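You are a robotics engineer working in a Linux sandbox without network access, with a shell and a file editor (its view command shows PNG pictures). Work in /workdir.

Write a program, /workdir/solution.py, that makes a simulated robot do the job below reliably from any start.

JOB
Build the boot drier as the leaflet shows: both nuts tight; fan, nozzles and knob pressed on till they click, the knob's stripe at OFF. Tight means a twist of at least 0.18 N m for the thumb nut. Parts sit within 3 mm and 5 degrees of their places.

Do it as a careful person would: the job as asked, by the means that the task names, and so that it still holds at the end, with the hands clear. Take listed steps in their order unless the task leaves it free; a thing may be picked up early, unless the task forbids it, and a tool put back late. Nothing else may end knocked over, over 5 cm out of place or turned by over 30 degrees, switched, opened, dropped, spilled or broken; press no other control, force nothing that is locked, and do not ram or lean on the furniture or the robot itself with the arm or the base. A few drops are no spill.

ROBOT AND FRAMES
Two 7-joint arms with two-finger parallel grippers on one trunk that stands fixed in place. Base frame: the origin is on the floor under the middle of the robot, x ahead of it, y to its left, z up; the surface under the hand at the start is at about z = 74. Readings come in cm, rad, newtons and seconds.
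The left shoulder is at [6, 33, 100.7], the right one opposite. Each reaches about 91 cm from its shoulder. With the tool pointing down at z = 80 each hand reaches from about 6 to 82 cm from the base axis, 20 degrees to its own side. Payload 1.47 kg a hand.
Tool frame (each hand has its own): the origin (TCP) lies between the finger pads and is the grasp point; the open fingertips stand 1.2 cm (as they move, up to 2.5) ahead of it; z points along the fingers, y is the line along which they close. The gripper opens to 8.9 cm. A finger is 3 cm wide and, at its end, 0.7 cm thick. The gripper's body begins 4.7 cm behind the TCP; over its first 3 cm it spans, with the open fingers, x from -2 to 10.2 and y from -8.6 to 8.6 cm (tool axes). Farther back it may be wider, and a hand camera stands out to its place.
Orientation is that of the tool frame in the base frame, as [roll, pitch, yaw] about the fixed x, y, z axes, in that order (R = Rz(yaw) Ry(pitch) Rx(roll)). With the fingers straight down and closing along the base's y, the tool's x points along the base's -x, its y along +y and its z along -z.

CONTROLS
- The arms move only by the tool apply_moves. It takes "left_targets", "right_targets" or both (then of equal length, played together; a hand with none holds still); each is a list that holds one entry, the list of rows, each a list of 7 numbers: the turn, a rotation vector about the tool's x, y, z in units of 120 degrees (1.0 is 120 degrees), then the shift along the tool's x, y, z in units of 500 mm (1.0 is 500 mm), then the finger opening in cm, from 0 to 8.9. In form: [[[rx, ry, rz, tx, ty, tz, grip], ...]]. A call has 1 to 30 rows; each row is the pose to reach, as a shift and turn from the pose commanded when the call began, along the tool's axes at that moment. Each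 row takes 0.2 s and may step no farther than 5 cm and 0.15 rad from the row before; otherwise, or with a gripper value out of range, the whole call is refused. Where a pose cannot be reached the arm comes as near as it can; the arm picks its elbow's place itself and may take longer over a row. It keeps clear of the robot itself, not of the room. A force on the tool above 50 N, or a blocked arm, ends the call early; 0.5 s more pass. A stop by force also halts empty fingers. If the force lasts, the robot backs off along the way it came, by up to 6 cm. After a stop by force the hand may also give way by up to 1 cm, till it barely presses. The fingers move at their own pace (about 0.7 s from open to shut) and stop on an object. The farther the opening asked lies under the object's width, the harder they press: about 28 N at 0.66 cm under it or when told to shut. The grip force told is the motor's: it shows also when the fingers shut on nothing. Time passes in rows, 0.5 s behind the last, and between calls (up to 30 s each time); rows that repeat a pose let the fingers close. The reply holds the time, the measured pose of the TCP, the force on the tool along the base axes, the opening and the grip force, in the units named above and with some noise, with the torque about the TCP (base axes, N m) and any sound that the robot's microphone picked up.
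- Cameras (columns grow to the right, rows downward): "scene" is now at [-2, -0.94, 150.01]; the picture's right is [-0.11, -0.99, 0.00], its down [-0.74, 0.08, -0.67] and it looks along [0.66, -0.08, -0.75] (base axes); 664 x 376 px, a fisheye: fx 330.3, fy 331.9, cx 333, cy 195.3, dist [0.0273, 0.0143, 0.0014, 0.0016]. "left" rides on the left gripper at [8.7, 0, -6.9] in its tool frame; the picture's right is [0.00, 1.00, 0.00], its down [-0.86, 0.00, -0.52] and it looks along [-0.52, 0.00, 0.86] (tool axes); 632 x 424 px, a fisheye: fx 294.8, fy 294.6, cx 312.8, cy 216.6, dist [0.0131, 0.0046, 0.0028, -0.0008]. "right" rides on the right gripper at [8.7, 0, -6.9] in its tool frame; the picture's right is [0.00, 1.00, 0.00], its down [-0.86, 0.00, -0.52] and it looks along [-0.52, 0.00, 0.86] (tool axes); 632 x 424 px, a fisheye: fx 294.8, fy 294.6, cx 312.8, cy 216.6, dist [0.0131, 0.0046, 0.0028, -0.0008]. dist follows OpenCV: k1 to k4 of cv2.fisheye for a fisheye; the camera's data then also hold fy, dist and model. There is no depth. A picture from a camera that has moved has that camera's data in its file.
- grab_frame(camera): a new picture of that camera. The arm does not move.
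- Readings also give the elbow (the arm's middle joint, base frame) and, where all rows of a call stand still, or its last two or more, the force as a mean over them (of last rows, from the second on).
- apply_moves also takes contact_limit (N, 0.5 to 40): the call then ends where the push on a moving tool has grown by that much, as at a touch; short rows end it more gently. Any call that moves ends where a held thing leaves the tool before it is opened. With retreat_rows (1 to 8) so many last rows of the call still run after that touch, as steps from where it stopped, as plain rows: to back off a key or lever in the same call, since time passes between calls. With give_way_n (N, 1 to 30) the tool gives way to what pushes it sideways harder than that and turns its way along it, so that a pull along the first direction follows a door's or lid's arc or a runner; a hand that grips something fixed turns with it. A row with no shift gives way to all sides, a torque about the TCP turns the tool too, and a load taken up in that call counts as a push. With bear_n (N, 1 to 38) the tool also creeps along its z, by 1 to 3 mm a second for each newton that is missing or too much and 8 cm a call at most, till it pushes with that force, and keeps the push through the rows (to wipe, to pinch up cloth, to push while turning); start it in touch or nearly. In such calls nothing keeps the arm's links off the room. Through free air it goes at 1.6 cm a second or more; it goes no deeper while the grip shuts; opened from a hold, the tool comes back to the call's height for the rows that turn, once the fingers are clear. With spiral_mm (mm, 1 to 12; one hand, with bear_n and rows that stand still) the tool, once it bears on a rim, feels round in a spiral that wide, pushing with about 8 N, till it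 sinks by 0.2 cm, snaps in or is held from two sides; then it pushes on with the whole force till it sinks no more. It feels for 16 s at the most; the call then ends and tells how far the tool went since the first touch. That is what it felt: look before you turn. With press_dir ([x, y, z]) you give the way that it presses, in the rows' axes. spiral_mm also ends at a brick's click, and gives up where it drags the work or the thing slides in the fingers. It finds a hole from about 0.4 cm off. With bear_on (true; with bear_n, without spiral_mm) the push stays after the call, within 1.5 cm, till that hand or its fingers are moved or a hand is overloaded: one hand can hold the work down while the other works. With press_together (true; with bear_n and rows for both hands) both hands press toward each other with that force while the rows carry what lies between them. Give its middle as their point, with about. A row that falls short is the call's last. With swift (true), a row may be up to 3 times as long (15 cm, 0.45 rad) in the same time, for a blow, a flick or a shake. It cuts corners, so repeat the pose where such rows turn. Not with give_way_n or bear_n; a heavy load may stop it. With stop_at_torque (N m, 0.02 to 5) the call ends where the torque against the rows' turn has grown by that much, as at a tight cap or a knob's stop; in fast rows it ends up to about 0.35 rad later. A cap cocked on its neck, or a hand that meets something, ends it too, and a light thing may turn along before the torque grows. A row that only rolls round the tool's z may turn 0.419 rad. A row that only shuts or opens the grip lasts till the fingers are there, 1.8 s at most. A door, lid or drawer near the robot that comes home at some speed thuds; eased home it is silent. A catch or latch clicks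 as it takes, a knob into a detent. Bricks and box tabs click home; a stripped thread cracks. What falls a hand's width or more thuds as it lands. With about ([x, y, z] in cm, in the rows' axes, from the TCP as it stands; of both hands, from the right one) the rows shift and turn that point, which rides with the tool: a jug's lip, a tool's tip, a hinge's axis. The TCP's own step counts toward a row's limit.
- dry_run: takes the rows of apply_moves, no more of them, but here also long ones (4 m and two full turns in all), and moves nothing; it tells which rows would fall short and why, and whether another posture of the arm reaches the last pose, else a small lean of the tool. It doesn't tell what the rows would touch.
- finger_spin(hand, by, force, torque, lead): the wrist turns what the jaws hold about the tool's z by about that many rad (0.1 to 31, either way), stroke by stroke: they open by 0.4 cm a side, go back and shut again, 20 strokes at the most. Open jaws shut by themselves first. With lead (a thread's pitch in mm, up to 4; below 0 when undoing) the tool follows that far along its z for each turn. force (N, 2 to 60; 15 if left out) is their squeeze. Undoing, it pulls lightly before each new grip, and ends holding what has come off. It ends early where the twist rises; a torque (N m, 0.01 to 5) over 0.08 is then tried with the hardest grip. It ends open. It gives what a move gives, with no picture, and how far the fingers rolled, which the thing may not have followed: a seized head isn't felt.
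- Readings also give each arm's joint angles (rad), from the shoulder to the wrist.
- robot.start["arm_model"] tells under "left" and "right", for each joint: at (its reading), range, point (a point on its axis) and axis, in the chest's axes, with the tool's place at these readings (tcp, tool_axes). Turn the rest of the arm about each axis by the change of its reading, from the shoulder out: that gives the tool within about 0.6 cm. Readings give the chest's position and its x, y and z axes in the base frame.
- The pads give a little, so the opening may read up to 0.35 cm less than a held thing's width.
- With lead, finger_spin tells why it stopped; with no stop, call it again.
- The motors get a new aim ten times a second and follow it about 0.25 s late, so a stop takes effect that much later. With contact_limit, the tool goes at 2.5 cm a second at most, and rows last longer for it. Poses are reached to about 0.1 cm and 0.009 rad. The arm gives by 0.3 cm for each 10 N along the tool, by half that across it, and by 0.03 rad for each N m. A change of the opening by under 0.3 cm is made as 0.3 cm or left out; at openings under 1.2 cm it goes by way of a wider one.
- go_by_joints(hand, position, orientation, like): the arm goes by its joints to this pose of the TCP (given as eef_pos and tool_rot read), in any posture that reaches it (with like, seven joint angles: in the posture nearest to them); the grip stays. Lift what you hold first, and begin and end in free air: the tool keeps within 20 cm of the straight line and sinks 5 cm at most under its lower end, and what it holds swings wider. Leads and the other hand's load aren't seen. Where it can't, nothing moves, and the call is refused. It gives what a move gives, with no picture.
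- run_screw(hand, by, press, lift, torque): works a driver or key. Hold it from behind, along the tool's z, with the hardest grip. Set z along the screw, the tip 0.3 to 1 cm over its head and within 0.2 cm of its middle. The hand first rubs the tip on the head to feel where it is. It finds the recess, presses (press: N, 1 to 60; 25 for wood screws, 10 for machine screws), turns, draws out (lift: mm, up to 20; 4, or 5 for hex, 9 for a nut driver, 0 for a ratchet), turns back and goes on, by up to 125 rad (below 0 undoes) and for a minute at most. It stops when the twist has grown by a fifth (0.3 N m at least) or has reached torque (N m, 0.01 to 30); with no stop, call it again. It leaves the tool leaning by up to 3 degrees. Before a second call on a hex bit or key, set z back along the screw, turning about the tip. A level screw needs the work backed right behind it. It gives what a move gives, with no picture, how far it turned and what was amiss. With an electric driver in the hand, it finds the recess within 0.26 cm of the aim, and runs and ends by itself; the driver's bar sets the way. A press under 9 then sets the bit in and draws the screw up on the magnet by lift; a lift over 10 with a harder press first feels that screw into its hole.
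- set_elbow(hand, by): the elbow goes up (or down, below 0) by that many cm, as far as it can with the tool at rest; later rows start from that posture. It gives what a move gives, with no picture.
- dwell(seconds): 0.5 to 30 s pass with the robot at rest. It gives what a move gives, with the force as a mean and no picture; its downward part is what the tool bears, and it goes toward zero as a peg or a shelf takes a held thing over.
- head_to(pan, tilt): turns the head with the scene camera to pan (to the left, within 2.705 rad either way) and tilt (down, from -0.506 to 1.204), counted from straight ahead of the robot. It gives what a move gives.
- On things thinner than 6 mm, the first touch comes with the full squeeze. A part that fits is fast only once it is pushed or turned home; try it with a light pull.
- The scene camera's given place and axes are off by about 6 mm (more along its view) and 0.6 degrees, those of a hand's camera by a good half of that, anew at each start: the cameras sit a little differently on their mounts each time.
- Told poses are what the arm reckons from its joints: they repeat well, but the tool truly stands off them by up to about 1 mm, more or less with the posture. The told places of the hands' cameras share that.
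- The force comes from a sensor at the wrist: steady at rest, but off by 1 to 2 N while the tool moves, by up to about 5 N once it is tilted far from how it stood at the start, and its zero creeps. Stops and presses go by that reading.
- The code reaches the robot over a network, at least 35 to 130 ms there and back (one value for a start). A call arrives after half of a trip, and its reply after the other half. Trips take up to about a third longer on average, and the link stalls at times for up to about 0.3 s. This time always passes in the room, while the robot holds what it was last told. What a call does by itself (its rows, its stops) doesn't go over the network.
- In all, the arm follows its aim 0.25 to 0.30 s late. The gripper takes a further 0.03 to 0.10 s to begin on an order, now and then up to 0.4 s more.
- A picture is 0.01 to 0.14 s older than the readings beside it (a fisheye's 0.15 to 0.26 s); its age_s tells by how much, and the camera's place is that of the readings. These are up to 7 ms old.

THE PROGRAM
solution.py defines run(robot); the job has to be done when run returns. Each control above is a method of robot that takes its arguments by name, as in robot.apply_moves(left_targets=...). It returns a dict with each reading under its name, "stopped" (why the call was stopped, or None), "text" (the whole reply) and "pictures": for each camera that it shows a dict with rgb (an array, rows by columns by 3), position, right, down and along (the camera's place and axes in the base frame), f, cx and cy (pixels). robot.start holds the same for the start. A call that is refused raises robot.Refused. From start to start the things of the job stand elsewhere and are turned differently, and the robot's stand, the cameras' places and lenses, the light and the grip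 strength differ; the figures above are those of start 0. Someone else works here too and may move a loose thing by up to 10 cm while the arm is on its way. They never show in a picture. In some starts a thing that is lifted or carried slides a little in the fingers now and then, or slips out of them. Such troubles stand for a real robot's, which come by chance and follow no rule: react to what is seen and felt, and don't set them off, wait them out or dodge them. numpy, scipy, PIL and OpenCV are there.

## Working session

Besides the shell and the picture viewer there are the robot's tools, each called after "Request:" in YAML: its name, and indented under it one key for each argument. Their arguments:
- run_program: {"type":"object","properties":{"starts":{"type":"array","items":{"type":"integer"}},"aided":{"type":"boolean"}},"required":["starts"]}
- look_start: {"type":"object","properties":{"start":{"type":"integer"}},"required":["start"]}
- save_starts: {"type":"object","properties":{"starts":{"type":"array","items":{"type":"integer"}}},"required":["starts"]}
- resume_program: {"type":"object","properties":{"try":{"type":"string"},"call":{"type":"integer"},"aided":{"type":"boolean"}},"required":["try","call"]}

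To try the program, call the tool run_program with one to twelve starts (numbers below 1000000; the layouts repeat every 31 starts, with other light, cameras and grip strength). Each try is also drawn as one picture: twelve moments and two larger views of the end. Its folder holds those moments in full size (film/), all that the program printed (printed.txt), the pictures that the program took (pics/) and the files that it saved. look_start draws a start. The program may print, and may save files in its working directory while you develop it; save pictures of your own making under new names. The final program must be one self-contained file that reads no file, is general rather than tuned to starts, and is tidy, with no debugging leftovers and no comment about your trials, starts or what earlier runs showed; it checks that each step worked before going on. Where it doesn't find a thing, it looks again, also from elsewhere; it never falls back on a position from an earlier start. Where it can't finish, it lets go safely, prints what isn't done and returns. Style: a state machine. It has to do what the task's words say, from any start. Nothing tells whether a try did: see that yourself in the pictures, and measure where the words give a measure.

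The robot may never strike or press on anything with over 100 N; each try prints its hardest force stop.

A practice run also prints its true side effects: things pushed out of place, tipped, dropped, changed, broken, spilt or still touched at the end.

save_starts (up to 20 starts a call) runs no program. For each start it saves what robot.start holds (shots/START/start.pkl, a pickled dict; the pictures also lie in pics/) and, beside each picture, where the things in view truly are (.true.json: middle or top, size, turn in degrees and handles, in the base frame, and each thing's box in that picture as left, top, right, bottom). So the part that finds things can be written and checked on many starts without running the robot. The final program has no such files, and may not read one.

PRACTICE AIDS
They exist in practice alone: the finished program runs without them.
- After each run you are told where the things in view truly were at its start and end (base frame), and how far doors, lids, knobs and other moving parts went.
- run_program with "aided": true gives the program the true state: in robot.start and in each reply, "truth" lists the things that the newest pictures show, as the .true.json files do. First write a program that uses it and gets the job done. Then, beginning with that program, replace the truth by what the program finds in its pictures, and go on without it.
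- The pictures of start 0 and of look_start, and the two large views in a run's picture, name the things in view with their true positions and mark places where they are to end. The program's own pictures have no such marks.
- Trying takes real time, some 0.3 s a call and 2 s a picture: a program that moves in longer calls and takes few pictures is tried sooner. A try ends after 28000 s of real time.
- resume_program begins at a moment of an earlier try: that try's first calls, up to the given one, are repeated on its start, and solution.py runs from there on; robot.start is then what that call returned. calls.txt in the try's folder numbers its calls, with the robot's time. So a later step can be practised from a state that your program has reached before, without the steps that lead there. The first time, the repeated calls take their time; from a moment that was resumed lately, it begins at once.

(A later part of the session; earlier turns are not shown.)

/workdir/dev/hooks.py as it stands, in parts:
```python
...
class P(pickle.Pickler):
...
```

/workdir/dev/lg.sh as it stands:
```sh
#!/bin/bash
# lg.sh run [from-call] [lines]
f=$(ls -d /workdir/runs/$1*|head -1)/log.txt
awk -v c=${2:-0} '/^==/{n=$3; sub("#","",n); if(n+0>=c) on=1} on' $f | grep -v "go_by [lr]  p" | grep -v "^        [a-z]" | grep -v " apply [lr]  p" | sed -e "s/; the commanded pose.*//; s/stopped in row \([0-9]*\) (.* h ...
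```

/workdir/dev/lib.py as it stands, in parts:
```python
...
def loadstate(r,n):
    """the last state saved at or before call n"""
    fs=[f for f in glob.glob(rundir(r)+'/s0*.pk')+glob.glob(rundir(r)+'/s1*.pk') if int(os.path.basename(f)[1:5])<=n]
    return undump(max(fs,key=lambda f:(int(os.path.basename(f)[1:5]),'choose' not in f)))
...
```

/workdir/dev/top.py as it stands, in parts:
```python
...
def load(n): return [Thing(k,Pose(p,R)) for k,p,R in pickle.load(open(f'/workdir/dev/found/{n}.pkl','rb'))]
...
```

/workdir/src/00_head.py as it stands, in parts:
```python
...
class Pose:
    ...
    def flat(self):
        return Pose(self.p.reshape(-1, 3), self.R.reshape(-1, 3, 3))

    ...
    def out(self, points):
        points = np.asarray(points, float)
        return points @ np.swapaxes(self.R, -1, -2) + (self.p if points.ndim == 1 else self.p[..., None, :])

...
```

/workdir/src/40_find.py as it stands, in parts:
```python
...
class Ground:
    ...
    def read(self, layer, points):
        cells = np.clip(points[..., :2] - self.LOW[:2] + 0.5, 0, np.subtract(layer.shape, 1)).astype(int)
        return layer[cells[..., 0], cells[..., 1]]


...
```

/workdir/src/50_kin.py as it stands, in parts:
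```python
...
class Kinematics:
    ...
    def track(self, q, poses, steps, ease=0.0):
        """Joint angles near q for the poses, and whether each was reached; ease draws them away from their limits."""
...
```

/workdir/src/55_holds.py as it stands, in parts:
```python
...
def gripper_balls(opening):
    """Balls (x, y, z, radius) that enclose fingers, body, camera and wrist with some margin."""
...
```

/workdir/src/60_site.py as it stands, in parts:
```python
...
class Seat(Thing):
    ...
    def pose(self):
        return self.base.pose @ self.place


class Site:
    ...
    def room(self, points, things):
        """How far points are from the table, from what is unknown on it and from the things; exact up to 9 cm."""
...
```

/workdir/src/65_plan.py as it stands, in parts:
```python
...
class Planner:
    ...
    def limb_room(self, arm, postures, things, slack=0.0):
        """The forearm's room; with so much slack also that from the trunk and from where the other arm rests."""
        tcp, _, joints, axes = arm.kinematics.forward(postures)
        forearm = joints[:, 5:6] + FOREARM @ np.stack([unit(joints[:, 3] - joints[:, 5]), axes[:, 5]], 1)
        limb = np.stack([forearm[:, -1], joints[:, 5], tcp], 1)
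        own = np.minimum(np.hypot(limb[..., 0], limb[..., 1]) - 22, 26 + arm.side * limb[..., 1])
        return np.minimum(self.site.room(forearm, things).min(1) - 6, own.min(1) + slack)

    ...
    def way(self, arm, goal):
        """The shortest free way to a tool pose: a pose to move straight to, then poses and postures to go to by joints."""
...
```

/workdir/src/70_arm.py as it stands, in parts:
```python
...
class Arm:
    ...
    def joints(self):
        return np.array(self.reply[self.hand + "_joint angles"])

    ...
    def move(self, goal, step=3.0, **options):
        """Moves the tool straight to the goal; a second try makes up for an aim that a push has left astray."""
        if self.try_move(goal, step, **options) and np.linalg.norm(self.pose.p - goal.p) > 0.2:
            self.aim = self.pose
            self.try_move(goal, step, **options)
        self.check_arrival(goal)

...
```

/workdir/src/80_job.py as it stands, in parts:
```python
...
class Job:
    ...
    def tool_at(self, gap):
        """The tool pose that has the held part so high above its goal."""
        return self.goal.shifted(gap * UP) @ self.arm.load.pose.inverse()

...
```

```bash
cd /workdir && grep -n "" runs/019_start13/calls.txt | sed -n 426,432p | cut -c1-600; cat > /tmp/a.py <<'E'
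exec(open('/workdir/dev/lib.py').read())
job=loadstate('019_start13',427); arm=job.arm; site=job.site; P=job.planner
print(arm.hand, arm.pose.p, arm.joints, [ (s.kind,s.pose.p,s.filled) for s in site.seats if s.kind=='nozzle'])
job.goal=job.move.goal
goal=job.tool_at(1.3+2.5)
print('goal',goal.p,goal.R)
leave,stops=P.way(arm,goal)
print(leave.p,[(p.p,q) for p,q in stops])
j2=loadstate('019_start13',429); print(j2.arm.pose.p,j2.arm.joints,j2.arm.pose.R)
first=arm.kinematics.track(arm.joints[None],leave.flat(),15)[0][0]
print(first)
post=np.linspace(first,stops[-1][1],21); tools=arm.kinematics.pose(post)
balls=gripper_balls(3.5); skin=arm.load.pose.out(arm.load.shape.points); balls=np.vstack([balls,np.c_[skin,np.full(len(skin),.3)]])
things=site.things(arm.part)
for q,t,r,l in zip(post,tools,P.room(tools,balls,things).min(1),P.limb_room(arm,post,things,3)): print(q,t.p,round(r,1),round(l,1))
E
python3 /tmp/a.py
```

```text
426:426 1135.0 s apply_moves
427:427 1137.0 s apply_moves
428:428 1141.0 s apply_moves
429:429 1145.3 s go_by_joints
430:430 1146.9 s apply_moves
431:431 1154.3 s apply_moves
432:432 1156.6 s go_by_joints
right [ 64.07 -51.88  80.31] [-0.84  0.63  0.45  2.23 -0.26 -0.39 -0.24] [('nozzle', array([61.1 , -2.05, 94.04]), False), ('nozzle', array([ 61.69, -12.03,  94.04]), True), ('nozzle', array([52.71, -2.54, 89.05]), False), ('nozzle', array([ 53.3 , -12.52,  89.05]), True)]
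goal [ 59.57  -2.14 102.16] [[-0.71 -0.06  0.7 ]
 [-0.04  1.    0.04]
 [-0.71 -0.   -0.71]]
[ 54.08 -48.64  95.31] [(array([ 59.57,  -2.14, 104.16]), array([ 0.58,  0.08,  0.  ,  2.  , -0.84,  0.5 , -1.98]))]
[62.59 -9.9  99.77] [ 0.23  0.19  0.29  1.91 -0.8   0.73 -1.83] [[-0.76  0.29  0.58]
 [ 0.23  0.96 -0.18]
 [-0.6  -0.   -0.8 ]]
[-1.66  0.11  1.06  2.24 -2.06 -0.35  1.61]
[-1.66  0.11  1.06  2.24 -2.06 -0.35  1.61] [ 54.08 -48.64  95.31] 17.7 30.1
[-1.55  0.11  1.01  2.22 -1.99 -0.3   1.43] [ 56.1  -47.05  96.01] 18.4 30.3
[-1.44  0.11  0.96  2.21 -1.93 -0.26  1.25] [ 57.98 -45.33  96.71] 19.1 30.2
[-1.32  0.1   0.9   2.2  -1.87 -0.22  1.07] [ 59.69 -43.5   97.41] 19.8 29.7
[-1.21  0.1   0.85  2.19 -1.81 -0.18  0.89] [ 61.25 -41.55  98.09] 20.3 29.1
[-1.1   0.1   0.8   2.18 -1.75 -0.13  0.71] [ 62.63 -39.5   98.76] 20.9 28.5
[-0.99  0.1   0.74  2.16 -1.69 -0.09  0.53] [ 63.83 -37.35  99.4 ] 21.5 27.8
[-0.88  0.1   0.69  2.15 -1.63 -0.05  0.35] [ 64.85 -35.12 100.02] 22.1 27.0
[-0.76  0.1   0.64  2.14 -1.57 -0.01  0.17] [ 65.68 -32.8  100.61] 22.7 26.2
[-0.65  0.1   0.59  2.13 -1.51  0.04 -0.01] [ 66.32 -30.41 101.16] 23.1 25.3
[-0.54  0.1   0.53  2.12 -1.45  0.08 -0.18] [ 66.77 -27.96 101.67] 23.4 24.4
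[-0.43  0.09  0.48  2.1  -1.39  0.12 -0.36] [ 67.01 -25.46 102.14] 4.4 23.4
[-0.32  0.09  0.43  2.09 -1.32  0.16 -0.54] [ 67.04 -22.91 102.56] 3.4 22.4
[-0.2   0.09  0.37  2.08 -1.26  0.21 -0.72] [ 66.87 -20.33 102.94] 3.0 21.4
[-0.09  0.09  0.32  2.07 -1.2   0.25 -0.9 ] [ 66.48 -17.73 103.26] 3.3 20.3
[ 0.02  0.09  0.27  2.06 -1.14  0.29 -1.08] [ 65.88 -15.1  103.54] 3.3 19.1
[ 0.13  0.09  0.22  2.04 -1.08  0.33 -1.26] [ 65.06 -12.47 103.76] 2.1 17.9
[ 0.25  0.09  0.16  2.03 -1.02  0.38 -1.44] [ 64.03  -9.85 103.93] 1.8 16.7
[ 0.36  0.09  0.11  2.02 -0.96  0.42 -1.62] [ 62.77  -7.25 104.06] 2.5 15.4
[ 0.47  0.08  0.06  2.01 -0.9   0.46 -1.8 ] [ 61.28  -4.67 104.13] 4.1 14.2
[ 0.58  0.08  0.    2.   -0.84  0.5  -1.98] [ 59.57  -2.14 104.16] 4.3 12.8
```

```bash
cd /workdir && cat src/50_kin.py
```

```text
# ---------------------------------------------------------------- the arms

class Kinematics:
    """Forward and inverse kinematics of one arm, for many poses at once."""

    def __init__(self, model, chest, chest_axes):
        C = np.array(chest_axes, float).T
        points = np.array(model["point"], float) @ C.T + chest
        axes = unit(np.array(model["axis"], float) @ C.T)
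        tcp = C @ np.array(model["tcp"], float) + chest
        tool = Rotation.from_matrix(C @ np.array(model["tool_axes"], float).T).as_matrix()
        for j in range(6, -1, -1):
            R = turn(-model["at"][j] * axes[j])
            points[j + 1:] = (points[j + 1:] - points[j]) @ R.T + points[j]
            axes[j + 1:] = axes[j + 1:] @ R.T
            tcp, tool = R @ (tcp - points[j]) + points[j], R @ tool
        self.points, self.axes, self.tcp, self.tool = points, axes, tcp, tool
        self.cross = np.cross(np.eye(3)[None], axes[:, None])
        self.low, self.high = np.array(model["range"], float).T

    def forward(self, q):
        """Tool position and axes, and each joint's point and axis, for q of shape (n, 7)."""
        R = np.broadcast_to(np.eye(3), (len(q), 3, 3))
        at, points, axes = np.broadcast_to(self.points[0], (len(q), 3)), [], []
        for j in range(7):
            points.append(at)
            axes.append(R @ self.axes[j])
            K = self.cross[j]
            R = R @ (np.eye(3) + np.sin(q[:, j, None, None]) * K + (1 - np.cos(q[:, j, None, None])) * (K @ K))
            at = at + R @ ((self.points[j + 1] if j < 6 else self.tcp) - self.points[j])
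        return at, R @ self.tool, np.stack(points, 1), np.stack(axes, 1)

    def pose(self, q):
        return Pose(*self.forward(q)[:2])

    def track(self, q, poses, steps, ease=0.0):
        """Joint angles near q for the poses, and whether each was reached; ease draws them away from their limits."""
        for k in range(steps + 1):
            at, axes_now, points, axes = self.forward(q)
            error = np.hstack([(poses.p - at) / 25, turn_vector(poses.R @ axes_now.transpose(0, 2, 1))])
            if k == steps:
                return q, np.abs(error).max(1) < 0.004
            J = np.concatenate([np.cross(axes, at[:, None] - points) / 25, axes], 2).transpose(0, 2, 1)
            inverse = J.transpose(0, 2, 1) @ np.linalg.inv(J @ J.transpose(0, 2, 1) + 0.002 * np.eye(6))
            step = (inverse @ error[..., None])[..., 0]
            if ease and k < steps - 6:
                pull = 2 * (np.maximum(self.low + 0.5 - q, 0) - np.maximum(q - self.high + 0.5, 0))
                pull[:, 2] -= 0.6 * q[:, 2]
                step += ease * (pull - (inverse @ (J @ pull[..., None]))[..., 0])
            step *= np.minimum(1, 0.5 / (np.abs(step).max(1, keepdims=True) + 1e-9))
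            q = np.clip(q + step, self.low + 0.05, self.high - 0.05)

    def solve(self, poses):
        """An elbow-up posture for each pose, and whether it reaches it."""
        out = poses.backed(20).p - self.points[0]
        q = np.tile([0, 0.35, 0, 1.5, 0, 1.3, 0.0], (len(poses), 1))
        ahead = self.forward(q[:1])[0][0] - self.points[0]
        q[:, 0] = self.axes[0][2] * (np.arctan2(out[:, 1], out[:, 0]) - np.arctan2(ahead[1], ahead[0]))
        _, now, _, axes = self.forward(q)
        x = (turn_onto(poses.z, now[:, :, 2]) @ poses.R)[:, :, 0]
        q[:, 6] = np.arctan2((np.cross(now[:, :, 0], x) * axes[:, 6]).sum(1), (now[:, :, 0] * x).sum(1))
        return self.track(np.clip(q, self.low + 0.1, self.high - 0.1), poses, 24, 0.6)

    def strain(self, q):
        """What speaks against postures: joints near their limits, an elbow or a wrist that is nearly straight."""
        spare = np.minimum(q - self.low, self.high - q) - np.where(q > 0, (0, 0, 0, 0.25, 0, 0.5, 0), (0, 0, 0, 0, 0, 0.25, 0))
        strain = 8 * np.exp(-spare / 0.15).sum(1) + 4 * np.exp((0.62 - q[:, 3]) / 0.15) + np.exp(-np.abs(q[:, 5]) / 0.15)
        return np.where((spare.min(1) > 0.1) & (q[:, 3] > 0.62), strain + q ** 2 @ (0, 0, 1, 0, 0.05, 0, 0.03), np.inf)
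```

```bash
cd /workdir && dev/lg.sh 019_start13 466 200 | cut -c1-200; grep -A8 "take_stock" runs/019_start13/log.txt | tail -16 | cut -c1-150
```

```text
== inspect #466 1204s
 find_again [2.6s] True moved [ 0.12 -0.08 0. ] nozzle [ 51.12 -41.98 77.3 ] tilt 0.0 yaw -165.5 | err [0.12 0.02 0. ] T 0 yaw 5.0
== inspect #470 1226s
 find_again [2.4s] True moved [ 0.03 -0.14 0. ] nozzle [ 37.83 -25.51 76.7 ] tilt 90.0 yaw 152.1 | err [ 0.03 0.09 -0. ] T 90 yaw -27.0
 build_in [3.5s] nozzle right tool tilt 0/0 from [ 51.12 -41.98 74.9 ] to [53.15 -0.63 89.05] SEAT width 3.6 open 4.8 holdcost 0.0 hold p [-0. 0. 4.02]
== pick #474 1235s
 confirm [0.1s] True sup [0.62, 0.62] moved [-0.07 -0.06 0. ] nozzle [ 51.05 -42.04 77.3 ] tilt 0.1 yaw -165.5 | err [ 0.05 -0.04 0. ] T 0 yaw 5.0
 #478 1249s apply r {cl6} p[ 51.02 -41.95 78.93] F[ 0.2 0.3 -0.1] w4.8 
 #480 1252s apply r {cl15} p[ 51.05 -41.96 81.95] F[ 0.1 0.6 -0.2] w3.52 
== carry #480 1252s
 #482 1262s apply r {cl8} p[53.12 -0.56 96.93] F[-0.6 -0.1 -0.4] w3.52 
 refit_load [1.0s] sup 0.64 best 0.68 shift [ 0.03 -0.08 -0.04] turn [ 0.02 0.03 -0. ] nozzle [53.16 -0.53 95.33] tilt 0.1 yaw -135.3 | err [0.06 0.07 0.03] T 0 yaw 35.0
 confirm [0.3s] True sup [0.45, 0.45] moved [-0.03 -0.05 0.02] covered base [56.02 -5.09 78.27] tilt 0.0 yaw -75.1 | err [0.02 0.11] T 1 yaw -75.0
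 refit_seat [0.3s] sup [0.45, 0.45, 0.47] goal [52.93 -0.95 89.07] moved [-0.21 -0.32 0.02]
 #484 1265s apply r {cl6} p[52.92 -0.97 95.22] F[-0.6 0.1 -0.5] w3.52 
 refit_load [1.0s] sup 0.67 best 0.69 shift [ 0.01 -0.01 -0.02] turn [ 0.01 -0.02 0. ] nozzle [52.97 -0.93 93.64] tilt 0.1 yaw -135.3 | err [0.07 0.07 0.04] T 0 yaw 35.0
 confirm [0.2s] True sup [0.43, 0.43] moved [-0.06 -0.01 0.02] covered base [55.96 -5.1 78.27] tilt 0.0 yaw -75.1 | err [-0.04 0.1 ] T 1 yaw -75.0
 refit_seat [0.3s] sup [0.43, 0.43, 0.47] goal [52.89 -0.99 89.07] moved [-0.04 -0.04 -0. ]
 #486 1268s apply r {cl6} p[52.83 -1.05 94.63] F[-0.4 0.5 1.6] w3.52 
== insert #486 1268s
 #487 1269s apply r {cl3} p[52.87 -1.01 94.64] F[-0.6 0. 1.3] w3.52 TOUCH3
 height [0.0s] 1.59
 height [0.0s] 1.59
 #488 1286s apply r {'bear_n': 25, 'spiral_mm': 3.5} p[52.77 -0.82 94.61] F[-0.1 0. 7.4] w3.52 {'went': [-0.13, 0.14, -0.01]} 
 height [0.0s] 1.57
 height [0.0s] 1.57
 height [0.0s] 1.57
 height [0.0s] 1.57
 #490 1289s apply r {cl15} p[52.69 -1. 96.48] F[-0.8 0.2 -0.4] w3.52 
 #491 1290s apply r {cl15} p[52.85 -1.11 96.81] F[-0.4 0.2 0. ] w3.52 
== carry #491 1290s
 refit_load [0.9s] sup 0.68 best 0.7 shift [ 0.01 -0. -0.01] turn [ 0. -0.04 0. ] nozzle [52.88 -0.95 95.26] tilt 0.4 yaw -135.1 | err [0.08 0.05 0.06] T 0 yaw 35.0
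 confirm [0.3s] True sup [0.44, 0.44] moved [ 0.04 -0.03 0.02] covered base [56. -5.13 78.27] tilt 0.0 yaw -75.1 | err [0. 0.08] T 1 yaw -75.0
 refit_seat [0.3s] sup [0.44, 0.44, 0.52] goal [52.84 -1.3 89.08] moved [-0.05 -0.32 0.01]
 #494 1294s apply r {cl6} p[52.77 -1.35 95.22] F[-0.2 0.6 -0.2] w3.52 
 refit_load [0.9s] sup 0.67 best 0.7 shift [ 0.01 0. -0.01] turn [ 0.01 -0.03 0. ] nozzle [52.83 -1.29 93.65] tilt 0.2 yaw -135.2 | err [0.03 0.01 0.05] T 1 yaw 35.0
 confirm [0.2s] True sup [0.43, 0.43] moved [-0.05 0.04 0.01] covered base [55.95 -5.09 78.26] tilt 0.0 yaw -75.1 | err [-0.05 0.11] T 1 yaw -75.0
 refit_seat [0.3s] sup [0.43, 0.43, 0.51] goal [52.82 -1.32 89.07] moved [-0.02 -0.01 -0.01]
 #496 1296s apply r {cl6} p[52.81 -1.32 94.65] F[-0.5 0.7 1.8] w3.52 
== insert #496 1296s
 #497 1298s apply r {cl3} p[52.84 -1.24 94.63] F[-0.2 0. 1.3] w3.52 TOUCH4
 height [0.0s] 1.60
 height [0.0s] 1.60
 #498 1315s apply r {'bear_n': 25, 'spiral_mm': 3.5} p[52.82 -1.18 94.6 ] F[-0.9 0.3 6.9] w3.52 {'went': [-0.03, 0.1, -0.02]} 
 height [0.0s] 1.58
 height [0.0s] 1.58
 height [0.0s] 1.58
 height [0.0s] 1.58
 #500 1318s apply r {cl15} p[52.69 -1.46 96.46] F[-0.5 0.4 0.3] w3.52 
 #501 1319s apply r {cl15} p[52.79 -1.38 96.85] F[ 0.2 0. -0.5] w3.52 
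== carry #501 1319s
 refit_load [0.6s] sup 0.68 best 0.69 shift [ 0. -0. -0.] turn [-0. -0.04 -0. ] nozzle [52.85 -1.32 95.28] tilt 0.2 yaw -134.8 | err [0.15 0.08 0.08] T 1 yaw 35.0
 confirm [0.2s] True sup [0.42, 0.42] moved [ 0.15 -0.1 0.03] covered base [56.1 -5.19 78.28] tilt 0.0 yaw -75.2 | err [0.1 0.01] T 1 yaw -75.0
 refit_seat [0.2s] sup [0.42, 0.42, 0.54] goal [52.82 -1.64 89.08] moved [-0. -0.33 0.02]
 #504 1322s apply r {cl6} p[52.78 -1.72 95.21] F[-0.2 0.1 -0.1] w3.52 
 refit_load [0.5s] sup 0.69 best 0.7 shift [ 0.01 -0. -0. ] turn [ 0.01 -0.03 0. ] nozzle [52.84 -1.66 93.65] tilt 0.2 yaw -134.9 | err [0.14 0.04 0.05] T 1 yaw 35.0
 confirm [0.1s] True sup [0.42, 0.42] moved [-0.09 0.08 0.01] covered base [56.01 -5.11 78.26] tilt 0.0 yaw -75.2 | err [0.01 0.09] T 1 yaw -75.0
 refit_seat [0.2s] sup [0.42, 0.42, 0.49] goal [52.8 -1.63 89.07] moved [-0.02 0.01 -0.02]
 #506 1324s apply r {cl6} p[52.79 -1.7 94.62] F[-0.3 0.7 1.3] w3.52 
== insert #506 1324s
 #507 1326s apply r {cl3} p[52.8 -1.68 94.61] F[-0.5 0.7 0.6] w3.52 TOUCH3
 height [0.0s] 1.58
 height [0.0s] 1.58
 #508 1343s apply r {'bear_n': 25, 'spiral_mm': 3.5} p[52.77 -1.53 94.61] F[ 0.6 -0.3 7.6] w3.52 {'went': [-0.09, 0.07, -0.01]} 
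 height [0.0s] 1.59
 height [0.0s] 1.59
 height [0.0s] 1.59
 height [0.0s] 1.59
 #510 1346s apply r {cl15} p[52.55 -1.68 96.47] F[-0.3 0.2 -0.1] w3.52 
 #511 1347s apply r {cl15} p[52.8 -1.71 96.82] F[-0.5 0.4 -0.1] w3.52 
!! SNAG the nozzle doesn't go in
== recover #511 1347s
 #512 1348s apply r {cl15} p[52.82 -1.76 98.83] F[-0.3 0.4 0.1] w3.52 
 put_down [1.6s] nozzle right tool tilt 0/0 from [ 51.12 -41.98 74.9 ] to [ 58. -44. 74.9] spot tilt 0 width 3.6 open 4.8 holdcost 0.0 hold p [-0. 0. 4.02]
== carry #512 1348s
 refit_load [0.4s] sup 0.57 best 0.59 shift [-0.01 0.01 0.04] turn [-0.01 -0.08 -0. ] nozzle [ 57.96 -44.07 80.57] tilt 0.2 yaw 174.1 | err [ 0.16 -0.07 0.07] T 1 yaw -17.0
 #516 1356s apply r {cl6} p[ 57.9 -43.97 79.68] F[ 0. 0. -0.3] w3.52 
== set_down #516 1356s
 #517 1358s apply r {cl3} p[ 57.94 -44. 78.99] F[-0.2 0.4 0.2] w3.52 TOUCH8
 height [0.0s] 0.09
== release #517 1358s
== survey #519 1361s
 take_stock [11.7s] True
== inspect #546 1394s
 find_again [1.3s] True moved [ 0.07 -0.18 0. ] nozzle [ 57.98 -43.96 77.3 ] tilt 0.0 yaw -132.9 | err [0.08 0.04 0. ] T 0 yaw -18.0
== inspect #550 1411s
 find_again [1.3s] True moved [ 0.13 -0.19 -0. ] nozzle [ 37.85 -25.51 76.7 ] tilt 90.0 yaw 152.2 | err [ 0.05 0.09 -0. ] T 90 yaw -27.0
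 build_in [1.7s] nozzle right tool tilt 0/0 from [ 57.98 -43.96 74.9 ] to [53.2 -0.69 89.05] SEAT width 3.6 open 4.8 holdcost 0.0 hold p [-0. 0. 4.02]
== pick #554 1418s
 confirm [0.0s] True sup [0.65, 0.65] moved [-0.02 0. 0. ] nozzle [ 57.96 -43.96 77.3 ] tilt 0.0 yaw 167.1 | err [0.06 0.04 0. ] T 0 yaw -18.0
 #558 1427s apply r {cl6} p[ 58.01 -43.87 78.92] F[-0.4 0.4 0. ] w4.8 
 #560 1431s apply r {cl15} p[ 58.02 -43.92 81.99] F[-0.3 0.5 -0.2] w3.56 
== carry #560 1431s
 #563 1438s apply r {cl8} p[53.31 -0.62 96.89] F[-0.8 0.5 -0.1] w3.56 
 refit_load [0.5s] sup 0.67 best 0.7 shift [ 0.02 -0.07 -0.05] turn [ 0.01 0.06 -0. ] nozzle [53.3 -0.64 95.31] tilt 0.2 yaw 164.4 | err [ 0.1 -0.04 0.11] T 1 yaw -21.0
 confirm [0.1s] True sup [0.46, 0.46] moved [ 0.02 -0.04 0.01] covered base [56.1 -5.16 78.26] tilt 0.0 yaw -75.7 | err [0.1 0.04] T 1 yaw -75.0
 refit_seat [0.2s] sup [0.46, 0.46, 0.48] goal [52.96 -0.8 89.07] moved [-0.24 -0.11 0.02]
 #565 1441s apply r {cl6} p[53.02 -0.74 95.2 ] F[-0.3 0.4 -0.4] w3.56 
 refit_load [0.5s] sup 0.71 best 0.72 shift [ 0.03 -0.01 -0.02] turn [0.01 0.01 0. ] nozzle [53.04 -0.75 93.65] tilt 0.2 yaw 164.4 | err [0.14 0.05 0.05] T 1 yaw -21.0
 confirm [0.1s] True sup [0.45, 0.45] moved [0.01 0.01 0.02] covered base [56.1 -5.15 78.27] tilt 0.0 yaw -75.7 | err [0.1 0.05] T 1 yaw -75.0
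 refit_seat [0.2s] sup [0.45, 0.45, 0.41] goal [52.94 -0.82 89.07] moved [-0.03 -0.03 0. ]
 #567 1442s apply r {cl6} p[52.93 -0.8 94.52] F[-0.1 0.4 0.1] w3.56 
== insert #567 1442s
 #568 1444s apply r {cl3} p[52.98 -0.75 94.35] F[-0.3 0.2 0.8] w3.56 TOUCH5
 height [0.0s] 1.33
 height [0.0s] 1.33
 #569 1448s apply r {'bear_n': 25, 'spiral_mm': 3.5} p[53.1 -0.67 93.44] F[-1.1 -0.4 1.5] w3.56 {'went': [0.09, 0.02, -0.79], 'heard': 'snap'} it sank and bears again, or is held from two sides
== release #569 1448s
== verify #571 1450s
 confirm [0.2s] True sup [0.48, 0.48] moved [-0.02 0.06 0.01] covered base [56.08 -5.1 78.26] tilt 0.0 yaw -75.7 | err [0.08 0.11] T 1 yaw -75.0
 seen_height [0.3s] 0.46 sup [0.48, 0.48, 0.65, 0.64, 0.64, 0.62] nozzle [53.19 -0.67 91.46] tilt 0.0 yaw -75.7 | err [ 0.29 0.23 -0.34] T 1 yaw -21.0
 build_in [1.2s] nozzle right tool tilt 15/90 from [ 38.97 -23.39 76.7 ] to [63.8 -8.29 94.07] SEAT width 3.6 open 4.8 holdcost 0.4 hold p [1.72 0. 2.8 ]
== pick #572 1450s
 confirm [0.0s] True sup [0.78, 0.78] moved [ 0.09 -0.01 0. ] nozzle [ 37.94 -25.53 76.7 ] tilt 90.0 yaw -27.1 | err [0.14 0.07 0. ] T 90 yaw -27.0
 #576 1459s apply r {cl6} p[ 38.19 -26.07 78.38] F[-0.2 0.4 0. ] w4.84 
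 #578 1463s apply r {cl15} p[ 38.21 -26.1 81.4 ] F[-0.2 0.5 0.2] w3.56 
== carry #578 1463s
 #582 1476s apply r {cl8} p[ 63.33 -10.18 101.99] F[1.2 0.3 2.4] w3.56 TOUCH4
!! SNAG the right arm stopped: TOUCH4
== recover #582 1476s
 #583 1478s apply r {cl15} p[ 63.33 -10.19 104.01] F[1.1 0.5 0.8] w3.56 
 put_down [1.4s] nozzle right tool tilt 15/0 from [ 38.97 -23.39 76.7 ] to [ 48.74 -43.19 76.7 ] spot tilt 90 width 3.6 open 4.8 holdcost 0.4 hold p [1.72 0. 2.8 ]
== carry #583 1478s
 refit_load [0.5s] sup 0.27 best 0.72 shift [ 0.56 -0.03 -0.05] turn [-0. 35.2 -0. ] nozzle [ 51.45 -44.13 80. ] tilt 54.8 yaw 160.6 | err [ 0.05 -0.03 -0. ] T 57 yaw 173.0
!! SNAG the nozzle has slid too far in the fingers
== recover #587 1485s
 #588 1487s apply r {cl15} p[ 51.29 -44.07 83.68] F[-0.3 0.5 -0.4] w3.56 
 put_down [2.4s] nozzle right tool tilt 15/90 from [ 38.97 -23.39 76.7 ] to [ 62. -43. 74.9] spot tilt 0 width 3.6 open 4.8 holdcost 0.4 hold p [1.72 0. 2.8 ]
== carry #588 1487s
 refit_load [0.4s] sup 0.76 best 0.76 shift [-0. -0.01 0. ] turn [ 0. -0.02 0. ] nozzle [ 62. -43.04 80.57] tilt 0.2 yaw -103.7 | err [ 0.1 -0.04 0.07] T 2 yaw -97.0
 #592 1497s apply r {cl6} p[ 61.61 -44.46 78.91] F[0.3 0.1 0.7] w3.56 
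== set_down #592 1497s
 #593 1499s apply r {cl3} p[ 61.6 -44.48 78.2 ] F[0.7 0.1 1.6] w3.56 TOUCH8
 height [0.0s] 0.07
== release #593 1499s
== survey #595 1502s
 take_stock [9.5s] True
== inspect #622 1534s
 find_again [2.1s] True moved [ 0.05 -0.18 0. ] nozzle [ 61.99 -43.07 77.3 ] tilt 0.0 yaw 6.7 | err [ 0.09 -0.07 0. ] T 0 yaw -96.0
 build_in [2.0s] nozzle right tool tilt 0/0 from [ 61.99 -43.07 74.9 ] to [63.8 -8.31 94.05] SEAT width 3.6 open 4.8 holdcost 0.0 hold p [-0. 0. 4.02]
== pick #626 1551s
 confirm [0.1s] True sup [0.71, 0.71] moved [-0.02 0.08 0.01] nozzle [ 61.98 -42.99 77.31] tilt 0.0 yaw 111.7 | err [0.08 0.01 0.01] T 0 yaw -96.0
 #630 1563s apply r {cl6} p[ 61.93 -43.07 78.92] F[-0.2 -0.1 -0.2] w4.84 
 #632 1567s apply r {cl15} p[ 61.92 -43.03 81.91] F[-0.1 0.7 -0.6] w3.6 
== carry #632 1567s
 #634 1571s apply r {cl8} p[ 63.94 -8.47 103.11] F[0.1 0.1 1.3] w3.6 TOUCH2
!! SNAG the right arm stopped: TOUCH2
== recover #634 1571s
        nozzle [ 37.72 -25.33  76.7 ] tilt 90.0 yaw -27.9 | err [-0.08  0.27 -0.  ] true tilt 90 yaw -27.0
== inspect #546 1394s cpu 277 wall 4106
      #547 1408s go_by r  p[ 60.25 -39.8   87.95] F[-0.5  0.5 -0.5] w8.88   
      #549 1411s go_by r  p[ 58.23 -44.26  88.9 ] F[-0.9  0.3 -0.4] w8.88   
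    find_again [1.3s] True moved [ 0.07 -0.18  0.  ] nozzle [ 57.98 -43.96  77.3 ] tilt 0.0 yaw -132.9 | err [0.08 0.04 0.  ] true tilt 0 yaw -18.0
== inspect #550 1411s cpu 278 wall 4136
--
    take_stock [9.5s] True
        covered base [56.07 -5.12 78.25] tilt 0.0 yaw -75.6 | err [0.07 0.08] true tilt 1 yaw -75.0
        nozzle [ 61.95 -42.89  77.3 ] tilt 0.0 yaw 33.1 | err [0.05 0.11 0.  ] true tilt 0 yaw -96.0
== inspect #622 1534s cpu 301 wall 4460
      #623 1548s go_by r  p[ 61.92 -47.42  87.92] F[-0.4  0.1 -0.1] w8.84   
      #625 1551s go_by r  p[ 62.4  -42.56  88.86] F[-0.1  0.2  0. ] w8.84   
    find_again [2.1s] True moved [ 0.05 -0.18  0.  ] nozzle [ 61.99 -43.07  77.3 ] tilt 0.0 yaw 6.7 | err [ 0.09 -0.07  0.  ] true tilt 0 yaw -96.0
    build_in [2.0s] nozzle right tool tilt 0/0 from [ 61.99 -43.07  74.9 ] to [63.8  -8.31 94.05] SEAT width 3.6 open 4.8 holdcost 0.0 hold p [-0.    
== pick #626 1551s cpu 306 wall 4494
```

```bash
cd /workdir && cat src/40_find.py
```

```text
# ---------------------------------------------------------------- finding things

UPRIGHT, ON_SIDE, ON_END, UPSIDE_DOWN = turn([[0, 0, 0], [0, np.pi / 2, 0], [np.pi / 2, 0, 0], [np.pi, 0, 0]])
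ROUND_RESTS = [UPRIGHT, ON_SIDE, UPSIDE_DOWN]
TUMBLES = Rotation.from_euler("yz", [(np.arccos(0.95 - k / 10), 2.4 * k) for k in range(20)]).as_matrix()

# The paints that each kind shows, large and plain kinds first, and the ways it can rest on a level top.
COLOURS = {"base": [TEAL, WHITE], "covered base": [TEAL, WHITE, DARK], "cover": [DARK], "long tube": [TEAL, DARK],
           "fan": [ORANGE], "filter": [GREEN, DARK], "nozzle": [ORANGE], "short tube": [WHITE, DARK], "nut": [BRASS],
           "knob": [DARK]}
RESTS = {**dict.fromkeys(COLOURS, ROUND_RESTS), **dict.fromkeys([*BASES, "cover"], [UPRIGHT]),
         "filter": [UPRIGHT, ON_SIDE, ON_END]}


def swollen(mask, by):
    return cv2.dilate(np.uint8(mask), cv2.getStructuringElement(cv2.MORPH_ELLIPSE, (2 * by + 1,) * 2)) > 0


def lattice(low, high, pitch):
    return np.stack(np.meshgrid(*[np.arange(a, b + 1e-6, pitch) for a, b in zip(low, high)], indexing="ij"), -1)


def flipped(thing, R=UPSIDE_DOWN):
    return thing.at(thing.pose @ Pose(thing.shape.middle, R) @ Pose(-thing.shape.middle))


def alike(a, b, within=0.6):
    """Whether two things of a kind lie the same way in the same place."""
    same_end = a.kind == "filter" or a.pose.z @ b.pose.z > 0.9
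    return same_end and max(a.distance(b.skin).max(), b.distance(a.skin).max()) < within


def overlap(a, b):
    """Whether two things are of a kind and take up much the same room."""
    return a.kind == b.kind and np.mean(b.distance(a.skin) < 0.3) > 0.25


def best_views(views, thing, others=(), n=6):
    """The views that show most of the thing, near and unhidden."""
    points = thing.pose.out(thing.shape.probes[0][:40] + thing.shape.middle)
    worth = [view.shows(points, others).mean() / np.linalg.norm(view.camera.p - thing.middle) for view in views]
    return [views[k] for k in np.argsort(worth)[::-1][:n] if worth[k] > 0.3 * max(worth)]


def settle(thing):
    """Lays a thing that seems to rest on a level top exactly onto it; tells whether it did."""
    up = thing.pose.R[2]
    for rest in RESTS[thing.kind]:
        if thing.kind == "filter":
            wanted = rest[2] * (1 if rest[2] @ up > 0 else -1)
        else:
            wanted = unit(up * [1, 1, 0] + 1e-9) if rest is ON_SIDE else rest[2]
        if angle_between(up, wanted) < 0.015 + 0.16 / thing.shape.radius:
            R = thing.pose.R @ turn_onto(wanted, up)
            pose = Pose(thing.middle - R @ thing.shape.middle, R)
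            gaps = LEVELS[:1 if thing.kind in BASES else 3] - pose.out(thing.shape.points)[:, 2].min()
            gap = gaps[np.abs(gaps).argmin()]
            if abs(gap) < 0.35 or thing.kind in BASES:
                thing.pose = pose.shifted(gap * UP)
                return True
    return False


def turn_to_stripe(views, knob):
    """Turns the knob about its axis to the lightest streak on its top, then till its stripe runs along that streak."""
    angles = circle(180)
    streaks = knob.pose.out(level(2 * UP, angles).out(np.outer(np.linspace(-0.4, -1.1, 6), (1, 0, 0))))
    facing = [view for view in views if unit(view.camera.p - knob.middle) @ knob.pose.z > 0.25]
    if facing:
        light = sum(sample(view.smooth[..., 1], view.pixels(streaks)).mean(1) for view in facing)
        light = np.maximum(light - (light.max() + np.median(light)) / 2, 0)
        stripe = Thing("stripe", knob.pose @ level(0 * UP, np.angle(light @ np.exp(1j * angles))))
        fit(facing, stripe, [0.1, 0.1, 0.003, 0.003, 0.003, 0.1], (), (2, 1.5, 1.5, 1, 1, 0.7), knob.pose.R)
        knob.pose = knob.pose @ level(0 * UP, (knob.pose.inverse() @ stripe.pose).yaw)


class Ground:
    """The table's top as a map of 1 cm cells: where it is, and how high the unknown things on it may stand."""

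    LOW = np.array([10.0, -90.0, TABLE])
    CELLS = lattice(LOW, (120, 90, TABLE), 1.0)[:, :, 0]

    def __init__(self, wood):
        parts, _ = ndimage.label(ndimage.binary_opening(wood, iterations=2))
        large = (parts > 0) & (np.bincount(parts.flat)[parts] > 200)
        outline = cv2.convexHull(np.argwhere(large).astype(np.int32)[:, ::-1])
        self.bare, self.top = wood, cv2.fillConvexPoly(np.zeros(wood.shape, np.uint8), outline, 1) > 0
        self.inland = ndimage.distance_transform_edt(np.pad(self.top, 1))[1:-1, 1:-1]
        self.height = np.full(wood.shape, TABLE)

    def note_clutter(self, strange):
        """Takes the wide patches of what isn't table or part for things that rise steeply from their rims."""
        strange = strange & np.maximum.accumulate(self.inland > 1, axis=0)
        wide = ndimage.binary_dilation(ndimage.distance_transform_edt(strange) > 3.5, iterations=12, mask=strange)
        depth = ndimage.distance_transform_edt(ndimage.binary_dilation(wide))
        self.height = TABLE + np.where(depth > 0, np.minimum(2 + 1.8 * depth, 30), 0)

    def read(self, layer, points):
        cells = np.clip(points[..., :2] - self.LOW[:2] + 0.5, 0, np.subtract(layer.shape, 1)).astype(int)
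        return layer[cells[..., 0], cells[..., 1]]


# A thing that may be there: its worth is the trust in its edges and its place times the likeness of its paints.
Find = collections.namedtuple("Find", "worth trust thing")
WORTH = operator.attrgetter("worth")


class Search:
    """Finds things by their paints in several views. What is accounted for is painted out, so it isn't found again."""

    def __init__(self, views, hints=(), ghosts=(), ground=None):
        self.views, self.maps, self.known = views, [view.paints.copy() for view in views], []
        self.hints, self.ghosts = hints, ghosts  # things that were seen before, and those of them that weren't there
        for view, paints in zip(views, self.maps):
            rows, columns = np.ogrid[:paints.shape[0], :paints.shape[1]]
            paints[np.hypot(columns - view.centre[0], rows - view.centre[1]) > 1.05 * view.focal[0]] = NONE
            paints[[0, -1]] = paints[:, [0, -1]] = NONE
            for thing in view.blinds:
                self.paint_out(view, paints, thing, 7)
        self.wood = self.counts(Ground.CELLS)[..., [WOOD, PALE]].sum(-1)
        self.ground = ground or Ground(self.wood > 0.55)

    def ignore_clutter(self):
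        """Once base and cover are accounted for, what else is wide is no part: the floor, the leaflet, a cloth."""
        clear = np.min([thing.distance(Ground.CELLS) for thing in self.known if thing.kind not in BOARDS], 0) > 3
        self.ground.note_clutter((self.wood < 0.2) & clear & (self.counts(Ground.CELLS)[..., ORANGE] < 0.5))
        for view, paints in zip(self.views, self.maps):
            for group, widest in (([WHITE, GREY], 150), ([DARK], 100), ([BRASS], 30)):
                _, blobs, sizes, _ = cv2.connectedComponentsWithStats(np.uint8(np.isin(paints, group)))
                wide = sizes[:, cv2.CC_STAT_AREA] * ((view.camera.p[2] - TABLE) / view.focal[0]) ** 2 > widest
                paints[wide[blobs] & (blobs > 0)] = NONE

    @staticmethod
    def paint_out(view, paints, thing, margin=3):
        window, canvas = view.drawn(thing, margin)
        for paint in {paint for paint, _ in thing.shape.pieces}:
            paints[window][swollen(canvas == paint, margin) & ACCOUNTS_FOR[paint, paints[window]]] = NONE

    def likeness(self, thing):
        """How well the thing's paints fill its outlines in the views and end there; less if it is sunk in or afloat."""
        gain, area = 0.0, 1.0
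        for view, paints in zip(self.views, self.maps):
            window, canvas = view.drawn(thing, 8)
            inside, seen = canvas != WOOD, paints[window]
            beyond = seen[swollen(inside, 7) & ~swollen(inside, 1)]
            gain += np.maximum(LIKE[canvas[inside], seen[inside]], -0.3).sum()
            area += np.where(seen[inside] == NONE, 0.4, 1).sum() + np.isin(beyond, COLOURS[thing.kind]).sum()
        skin = thing.skin
        raised = skin + np.maximum(TABLE + 0.45 - skin[:, 2:], 0) * UP
        gaps = np.min([skin[:, 2] - TABLE] + [other.distance(raised) for other in self.known], 0)
        return max(gain, 0) / area * np.mean(gaps > -0.3) * (1 if gaps.min() < 1 or skin[:, 2].min() < LEVELS[-1] + 0.3 else 0.5)

    def accept(self, thing):
        self.known.append(thing)
        for view, paints in zip(self.views, self.maps) if thing.kind not in BOARDS else ():
            self.paint_out(view, paints, thing)

    def counts(self, points):
        """For each point, the share of the views that show each paint there."""
        points = points.astype(np.float32)
        seen = np.stack([paints.take(view.cells(points)) for view, paints in zip(self.views, self.maps)])
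        counts = np.stack([(seen == paint).sum(0, np.uint8) for paint in range(NONE)], -1)
        return counts / (counts.sum(-1, keepdims=True, dtype=np.float32) + 1)

    def seeds(self, kind, n, near):
        """Places where the views agree on a spot of one of the kind's paints, n at most for each."""
        size = {"cover": 4, "base": 2, "covered base": 2, "fan": 1.3}.get(kind, 0.6)
        corners = self.ground.CELLS[self.ground.top]
        if near:
            corners = np.r_[near.middle[:2], TABLE] + np.outer((-1, 1), 1 - UP) * (11 + near.shape.radius)
        grid = lattice(corners.min(0) + (-2, 0, 0.8), corners.max(0) + (0, 0, 4 if size > 1.5 else 16), 1.0)
        counts, found = self.counts(grid), []
        taken = self.ground.read(swollen(np.maximum.accumulate(self.ground.height) > TABLE, 1) | ~swollen(self.ground.top, 1), grid)
        taken |= np.hypot(grid[..., 0] - 6, np.abs(grid[..., 1]) - 33) > 86
        for thing in self.known:
            close = np.abs(grid - thing.middle).max(-1) < thing.shape.radius
            taken[close] |= thing.distance(grid[close]) < 0.3 * (thing.kind not in BOARDS)
        for paint in COLOURS[kind][:1 + (kind == "short tube")]:
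            votes = np.maximum(counts @ LIKE[paint, :NONE], 0) ** 2
            votes = ndimage.gaussian_filter(votes, (size, size, 0.5)) - 0.8 * ndimage.gaussian_filter(votes, (4 * size, 4 * size, 0.5))
            votes[taken] = 0
            least = max(0.02, 0.15 * votes.max())
            for _ in range(n):
                if votes.max() > least:
                    found.append(grid[np.unravel_index(votes.argmax(), votes.shape)])
                    votes[np.linalg.norm((grid - found[-1])[..., :2], axis=-1) < max(2.5, 0.5 * SHAPES[kind].radius)] = 0
        return found

    def guesses(self, kind, seed):
        """Poses near the seed that suit the paints: the best for each way of resting, and the best of any tilt."""
        shape, flat = SHAPES[kind], len(RESTS[kind]) == 1
        points, weights = shape.probes
        pitch, reach = np.clip(shape.radius / 11, 0.3, 0.8), 1.7 * shape.radius + 2
        low = np.array([seed[0] - reach, seed[1] - reach, TABLE - 1.5])
        high = np.array([seed[0] + reach, seed[1] + reach, seed[2] + (8 if flat else reach)])
        grid = lattice(low, high, pitch)
        votes = self.counts(grid) @ np.max([LIKE[COLOURS[kind][0]], *np.minimum(LIKE[COLOURS[kind]], 0.7)], 0)[:NONE]
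        votes[grid[..., 2] < TABLE - 0.8] = -0.5

        def worth(poses):
            cells = np.clip((poses.out(points) - low) / pitch + 0.5, 0, np.subtract(votes.shape[:3], 1)).astype(int)
            found = votes[cells[..., 0], cells[..., 1], cells[..., 2]]
            return np.maximum(found, np.where(weights > 0, -1, 0)) @ weights

        found = []
        for rest in RESTS[kind] + [None] * (not flat):
            R = turn(CHANCE.normal(size=(1200, 3)) * 3) if rest is None else level(0 * UP, CHANCE.uniform(0, 7, 1200)).R @ rest
            places = seed - np.einsum("nij,nj->ni", R, CHANCE.choice(shape.skin, 1200) - shape.middle) + CHANCE.normal(size=(1200, 3)) / 2
            if rest is not None:
                lowest = ((shape.points - shape.middle) @ rest[2]).min()
                places[:, 2] = CHANCE.choice(LEVELS[:1 if kind in BASES else 3], 1200) - lowest
            poses = Pose(places, R)
            for step in (0.3, 0.2, 0.12, 0.08, 0.05, 0.03):
                poses = poses[np.argsort(-worth(poses))[:15].repeat(20)]
                shift, spin = CHANCE.normal(size=(2, 300, 3)) * step * (np.arange(300) % 20 > 0)[:, None]
                if rest is not None:
                    shift, spin = shift * (1 - UP), spin * UP
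                poses = Pose(poses.p + shift * shape.radius * 0.6, turn(spin) @ poses.R)
            thing = Thing(kind, poses[worth(poses).argmax()] @ Pose(-shape.middle))
            if kind in BASES:
                return [flipped(thing, turn(yaw * UP)) for yaw in circle(4)]
            ways = [thing, flipped(thing)] if RESTS[kind] is ROUND_RESTS else [thing]
            lifts = [0] if rest is None else LEVELS - thing.skin[:, 2].min()
            found += [way.at(way.pose.shifted(lift * UP)) for way in ways for lift in lifts]
        return found

    def refined(self, thing, tilt):
        """The thing fitted to its edges with so much freedom to tilt, as a Find."""
        thing = thing.at(thing.pose)
        views = best_views(self.views, thing, self.known)
        wide = (6, 4) if thing.shape.radius > 10 else ()
        if thing.kind == "knob":
            fit(views, thing, [1, 1, 2 * tilt, tilt, tilt, 0.25], self.known, (3, 2))
            turn_to_stripe(views, thing)
        support = fit(views, thing, [1, 1, 2 * tilt, tilt, tilt, 0.25], self.known, wide + (3, 2, 1.5, 1, 0.7))
        trust = np.interp(support, (0.2, 0.42, 0.8), (0, 0.65, 0.9))
        trust *= 1 + settle(thing) * (0.1 if thing.pose.z[2] > 0.9 else 0.05)
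        trust *= 1 if self.ground.read(self.ground.top, thing.middle) else 0.5
        trust *= 1.3 if any(overlap(thing, hint) for hint in self.hints) else 1
        trust *= not any(overlap(thing, ghost) for ghost in self.ghosts)
        return Find(trust * self.likeness(thing), trust, thing)

    def find(self, kind, n, near=None):
        """Up to n more things of a kind, on the whole table or near to where one was."""
        seeds = self.seeds(kind, 2, near) + [near.middle] if near else self.seeds(kind, n + 3, None)
        guesses = [guess for seed in seeds for guess in self.guesses(kind, seed)]
        guesses += [hint for hint in self.hints if hint.kind == kind] + ([flipped(near)] if near else [])
        guesses = sorted([Find(self.likeness(guess), 1, guess) for guess in guesses], key=WORTH)
        found, fitted, tried = [], [], []
        while len(found) < n and (guesses or fitted):
            while guesses and guesses[-1].worth > max([0.12] + [0.8 * find.worth for find in fitted]):
                thing = guesses.pop().thing
                if not any(alike(thing, other) for other in tried):
                    tried.append(thing)
                    fitted += [self.refined(thing, 1e-3)] + [self.refined(thing, 0.25)] * (kind not in BASES)
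            if max(map(WORTH, fitted), default=0) < 0.15:
                break
            if near and near.shape.radius < 3.5:
                fitted += [self.refined(flipped(max(fitted, key=WORTH).thing, R), 0.25) for R in TUMBLES]
            found.append(max(fitted, key=WORTH).thing)
            self.accept(found[-1])
            if len(found) < n:
                guesses, fitted = (self.rest_of(finds, found[-1]) for finds in (guesses, fitted))
        return found

    def rest_of(self, finds, taken):
        """The finds that are left when a thing is taken, at their new worth."""
        finds = [find for find in finds if find.worth > 0.1 and not overlap(find.thing, taken)]
        return sorted([Find(trust * self.likeness(thing), trust, thing) if np.linalg.norm(thing.middle - taken.middle) < 12
                       else Find(worth, trust, thing) for worth, trust, thing in finds], key=WORTH)

    def find_boards(self):
        """The two boards that the parts come on: oblongs of darker wood, fixed square to the table."""
        plane, slopes = lattice(Ground.LOW + 0.9 * UP, (120, 90, TABLE + 0.9), 0.5)[:, :, 0], []
        for view, paints in zip(self.views, self.maps):
            cells = view.cells(plane)
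            light = np.ma.array(np.log(view.smooth[..., 0].take(cells) + 2), mask=paints.take(cells) > PALE)
            slopes.append(np.ma.stack([np.ma.diff(light, axis=axis, append=0) for axis in (0, 1)]))
        slopes, votes = np.ma.stack(slopes).mean(0).filled(0).clip(-0.1, 0.1), 0
        for (kind, y), side in itertools.product(BOARDS.items(), (-1, 1)):
            hx, hy = np.int32(2 * SHAPES[kind].boxes[0, 3:5])
            votes += side * np.roll(ndimage.uniform_filter(slopes[0], (3, 2 * hy)), (-side * hx, -2 * y), (0, 1))
            votes += side * np.roll(ndimage.uniform_filter(slopes[1], (2 * hx, 3)), -2 * y - side * hy, 1)
        place, found = plane[np.unravel_index(votes.argmax(), votes.shape)], []
        for kind, y in BOARDS.items():
            tried = [Thing(kind, level(place + (0, y + shift, -0.9), yaw)) for shift in (-1, 1) for yaw in (-0.06, 0, 0.06)]
            views = best_views(self.views, tried[0], self.known, 4)
            values = [fit(views, board, [1, 1, 1e-3, 1e-4, 1e-4, 0.05], self.known, (5, 3, 2, 1)) for board in tried]
            found.append(tried[np.argmax(values)])
        self.known += found
        return found
```

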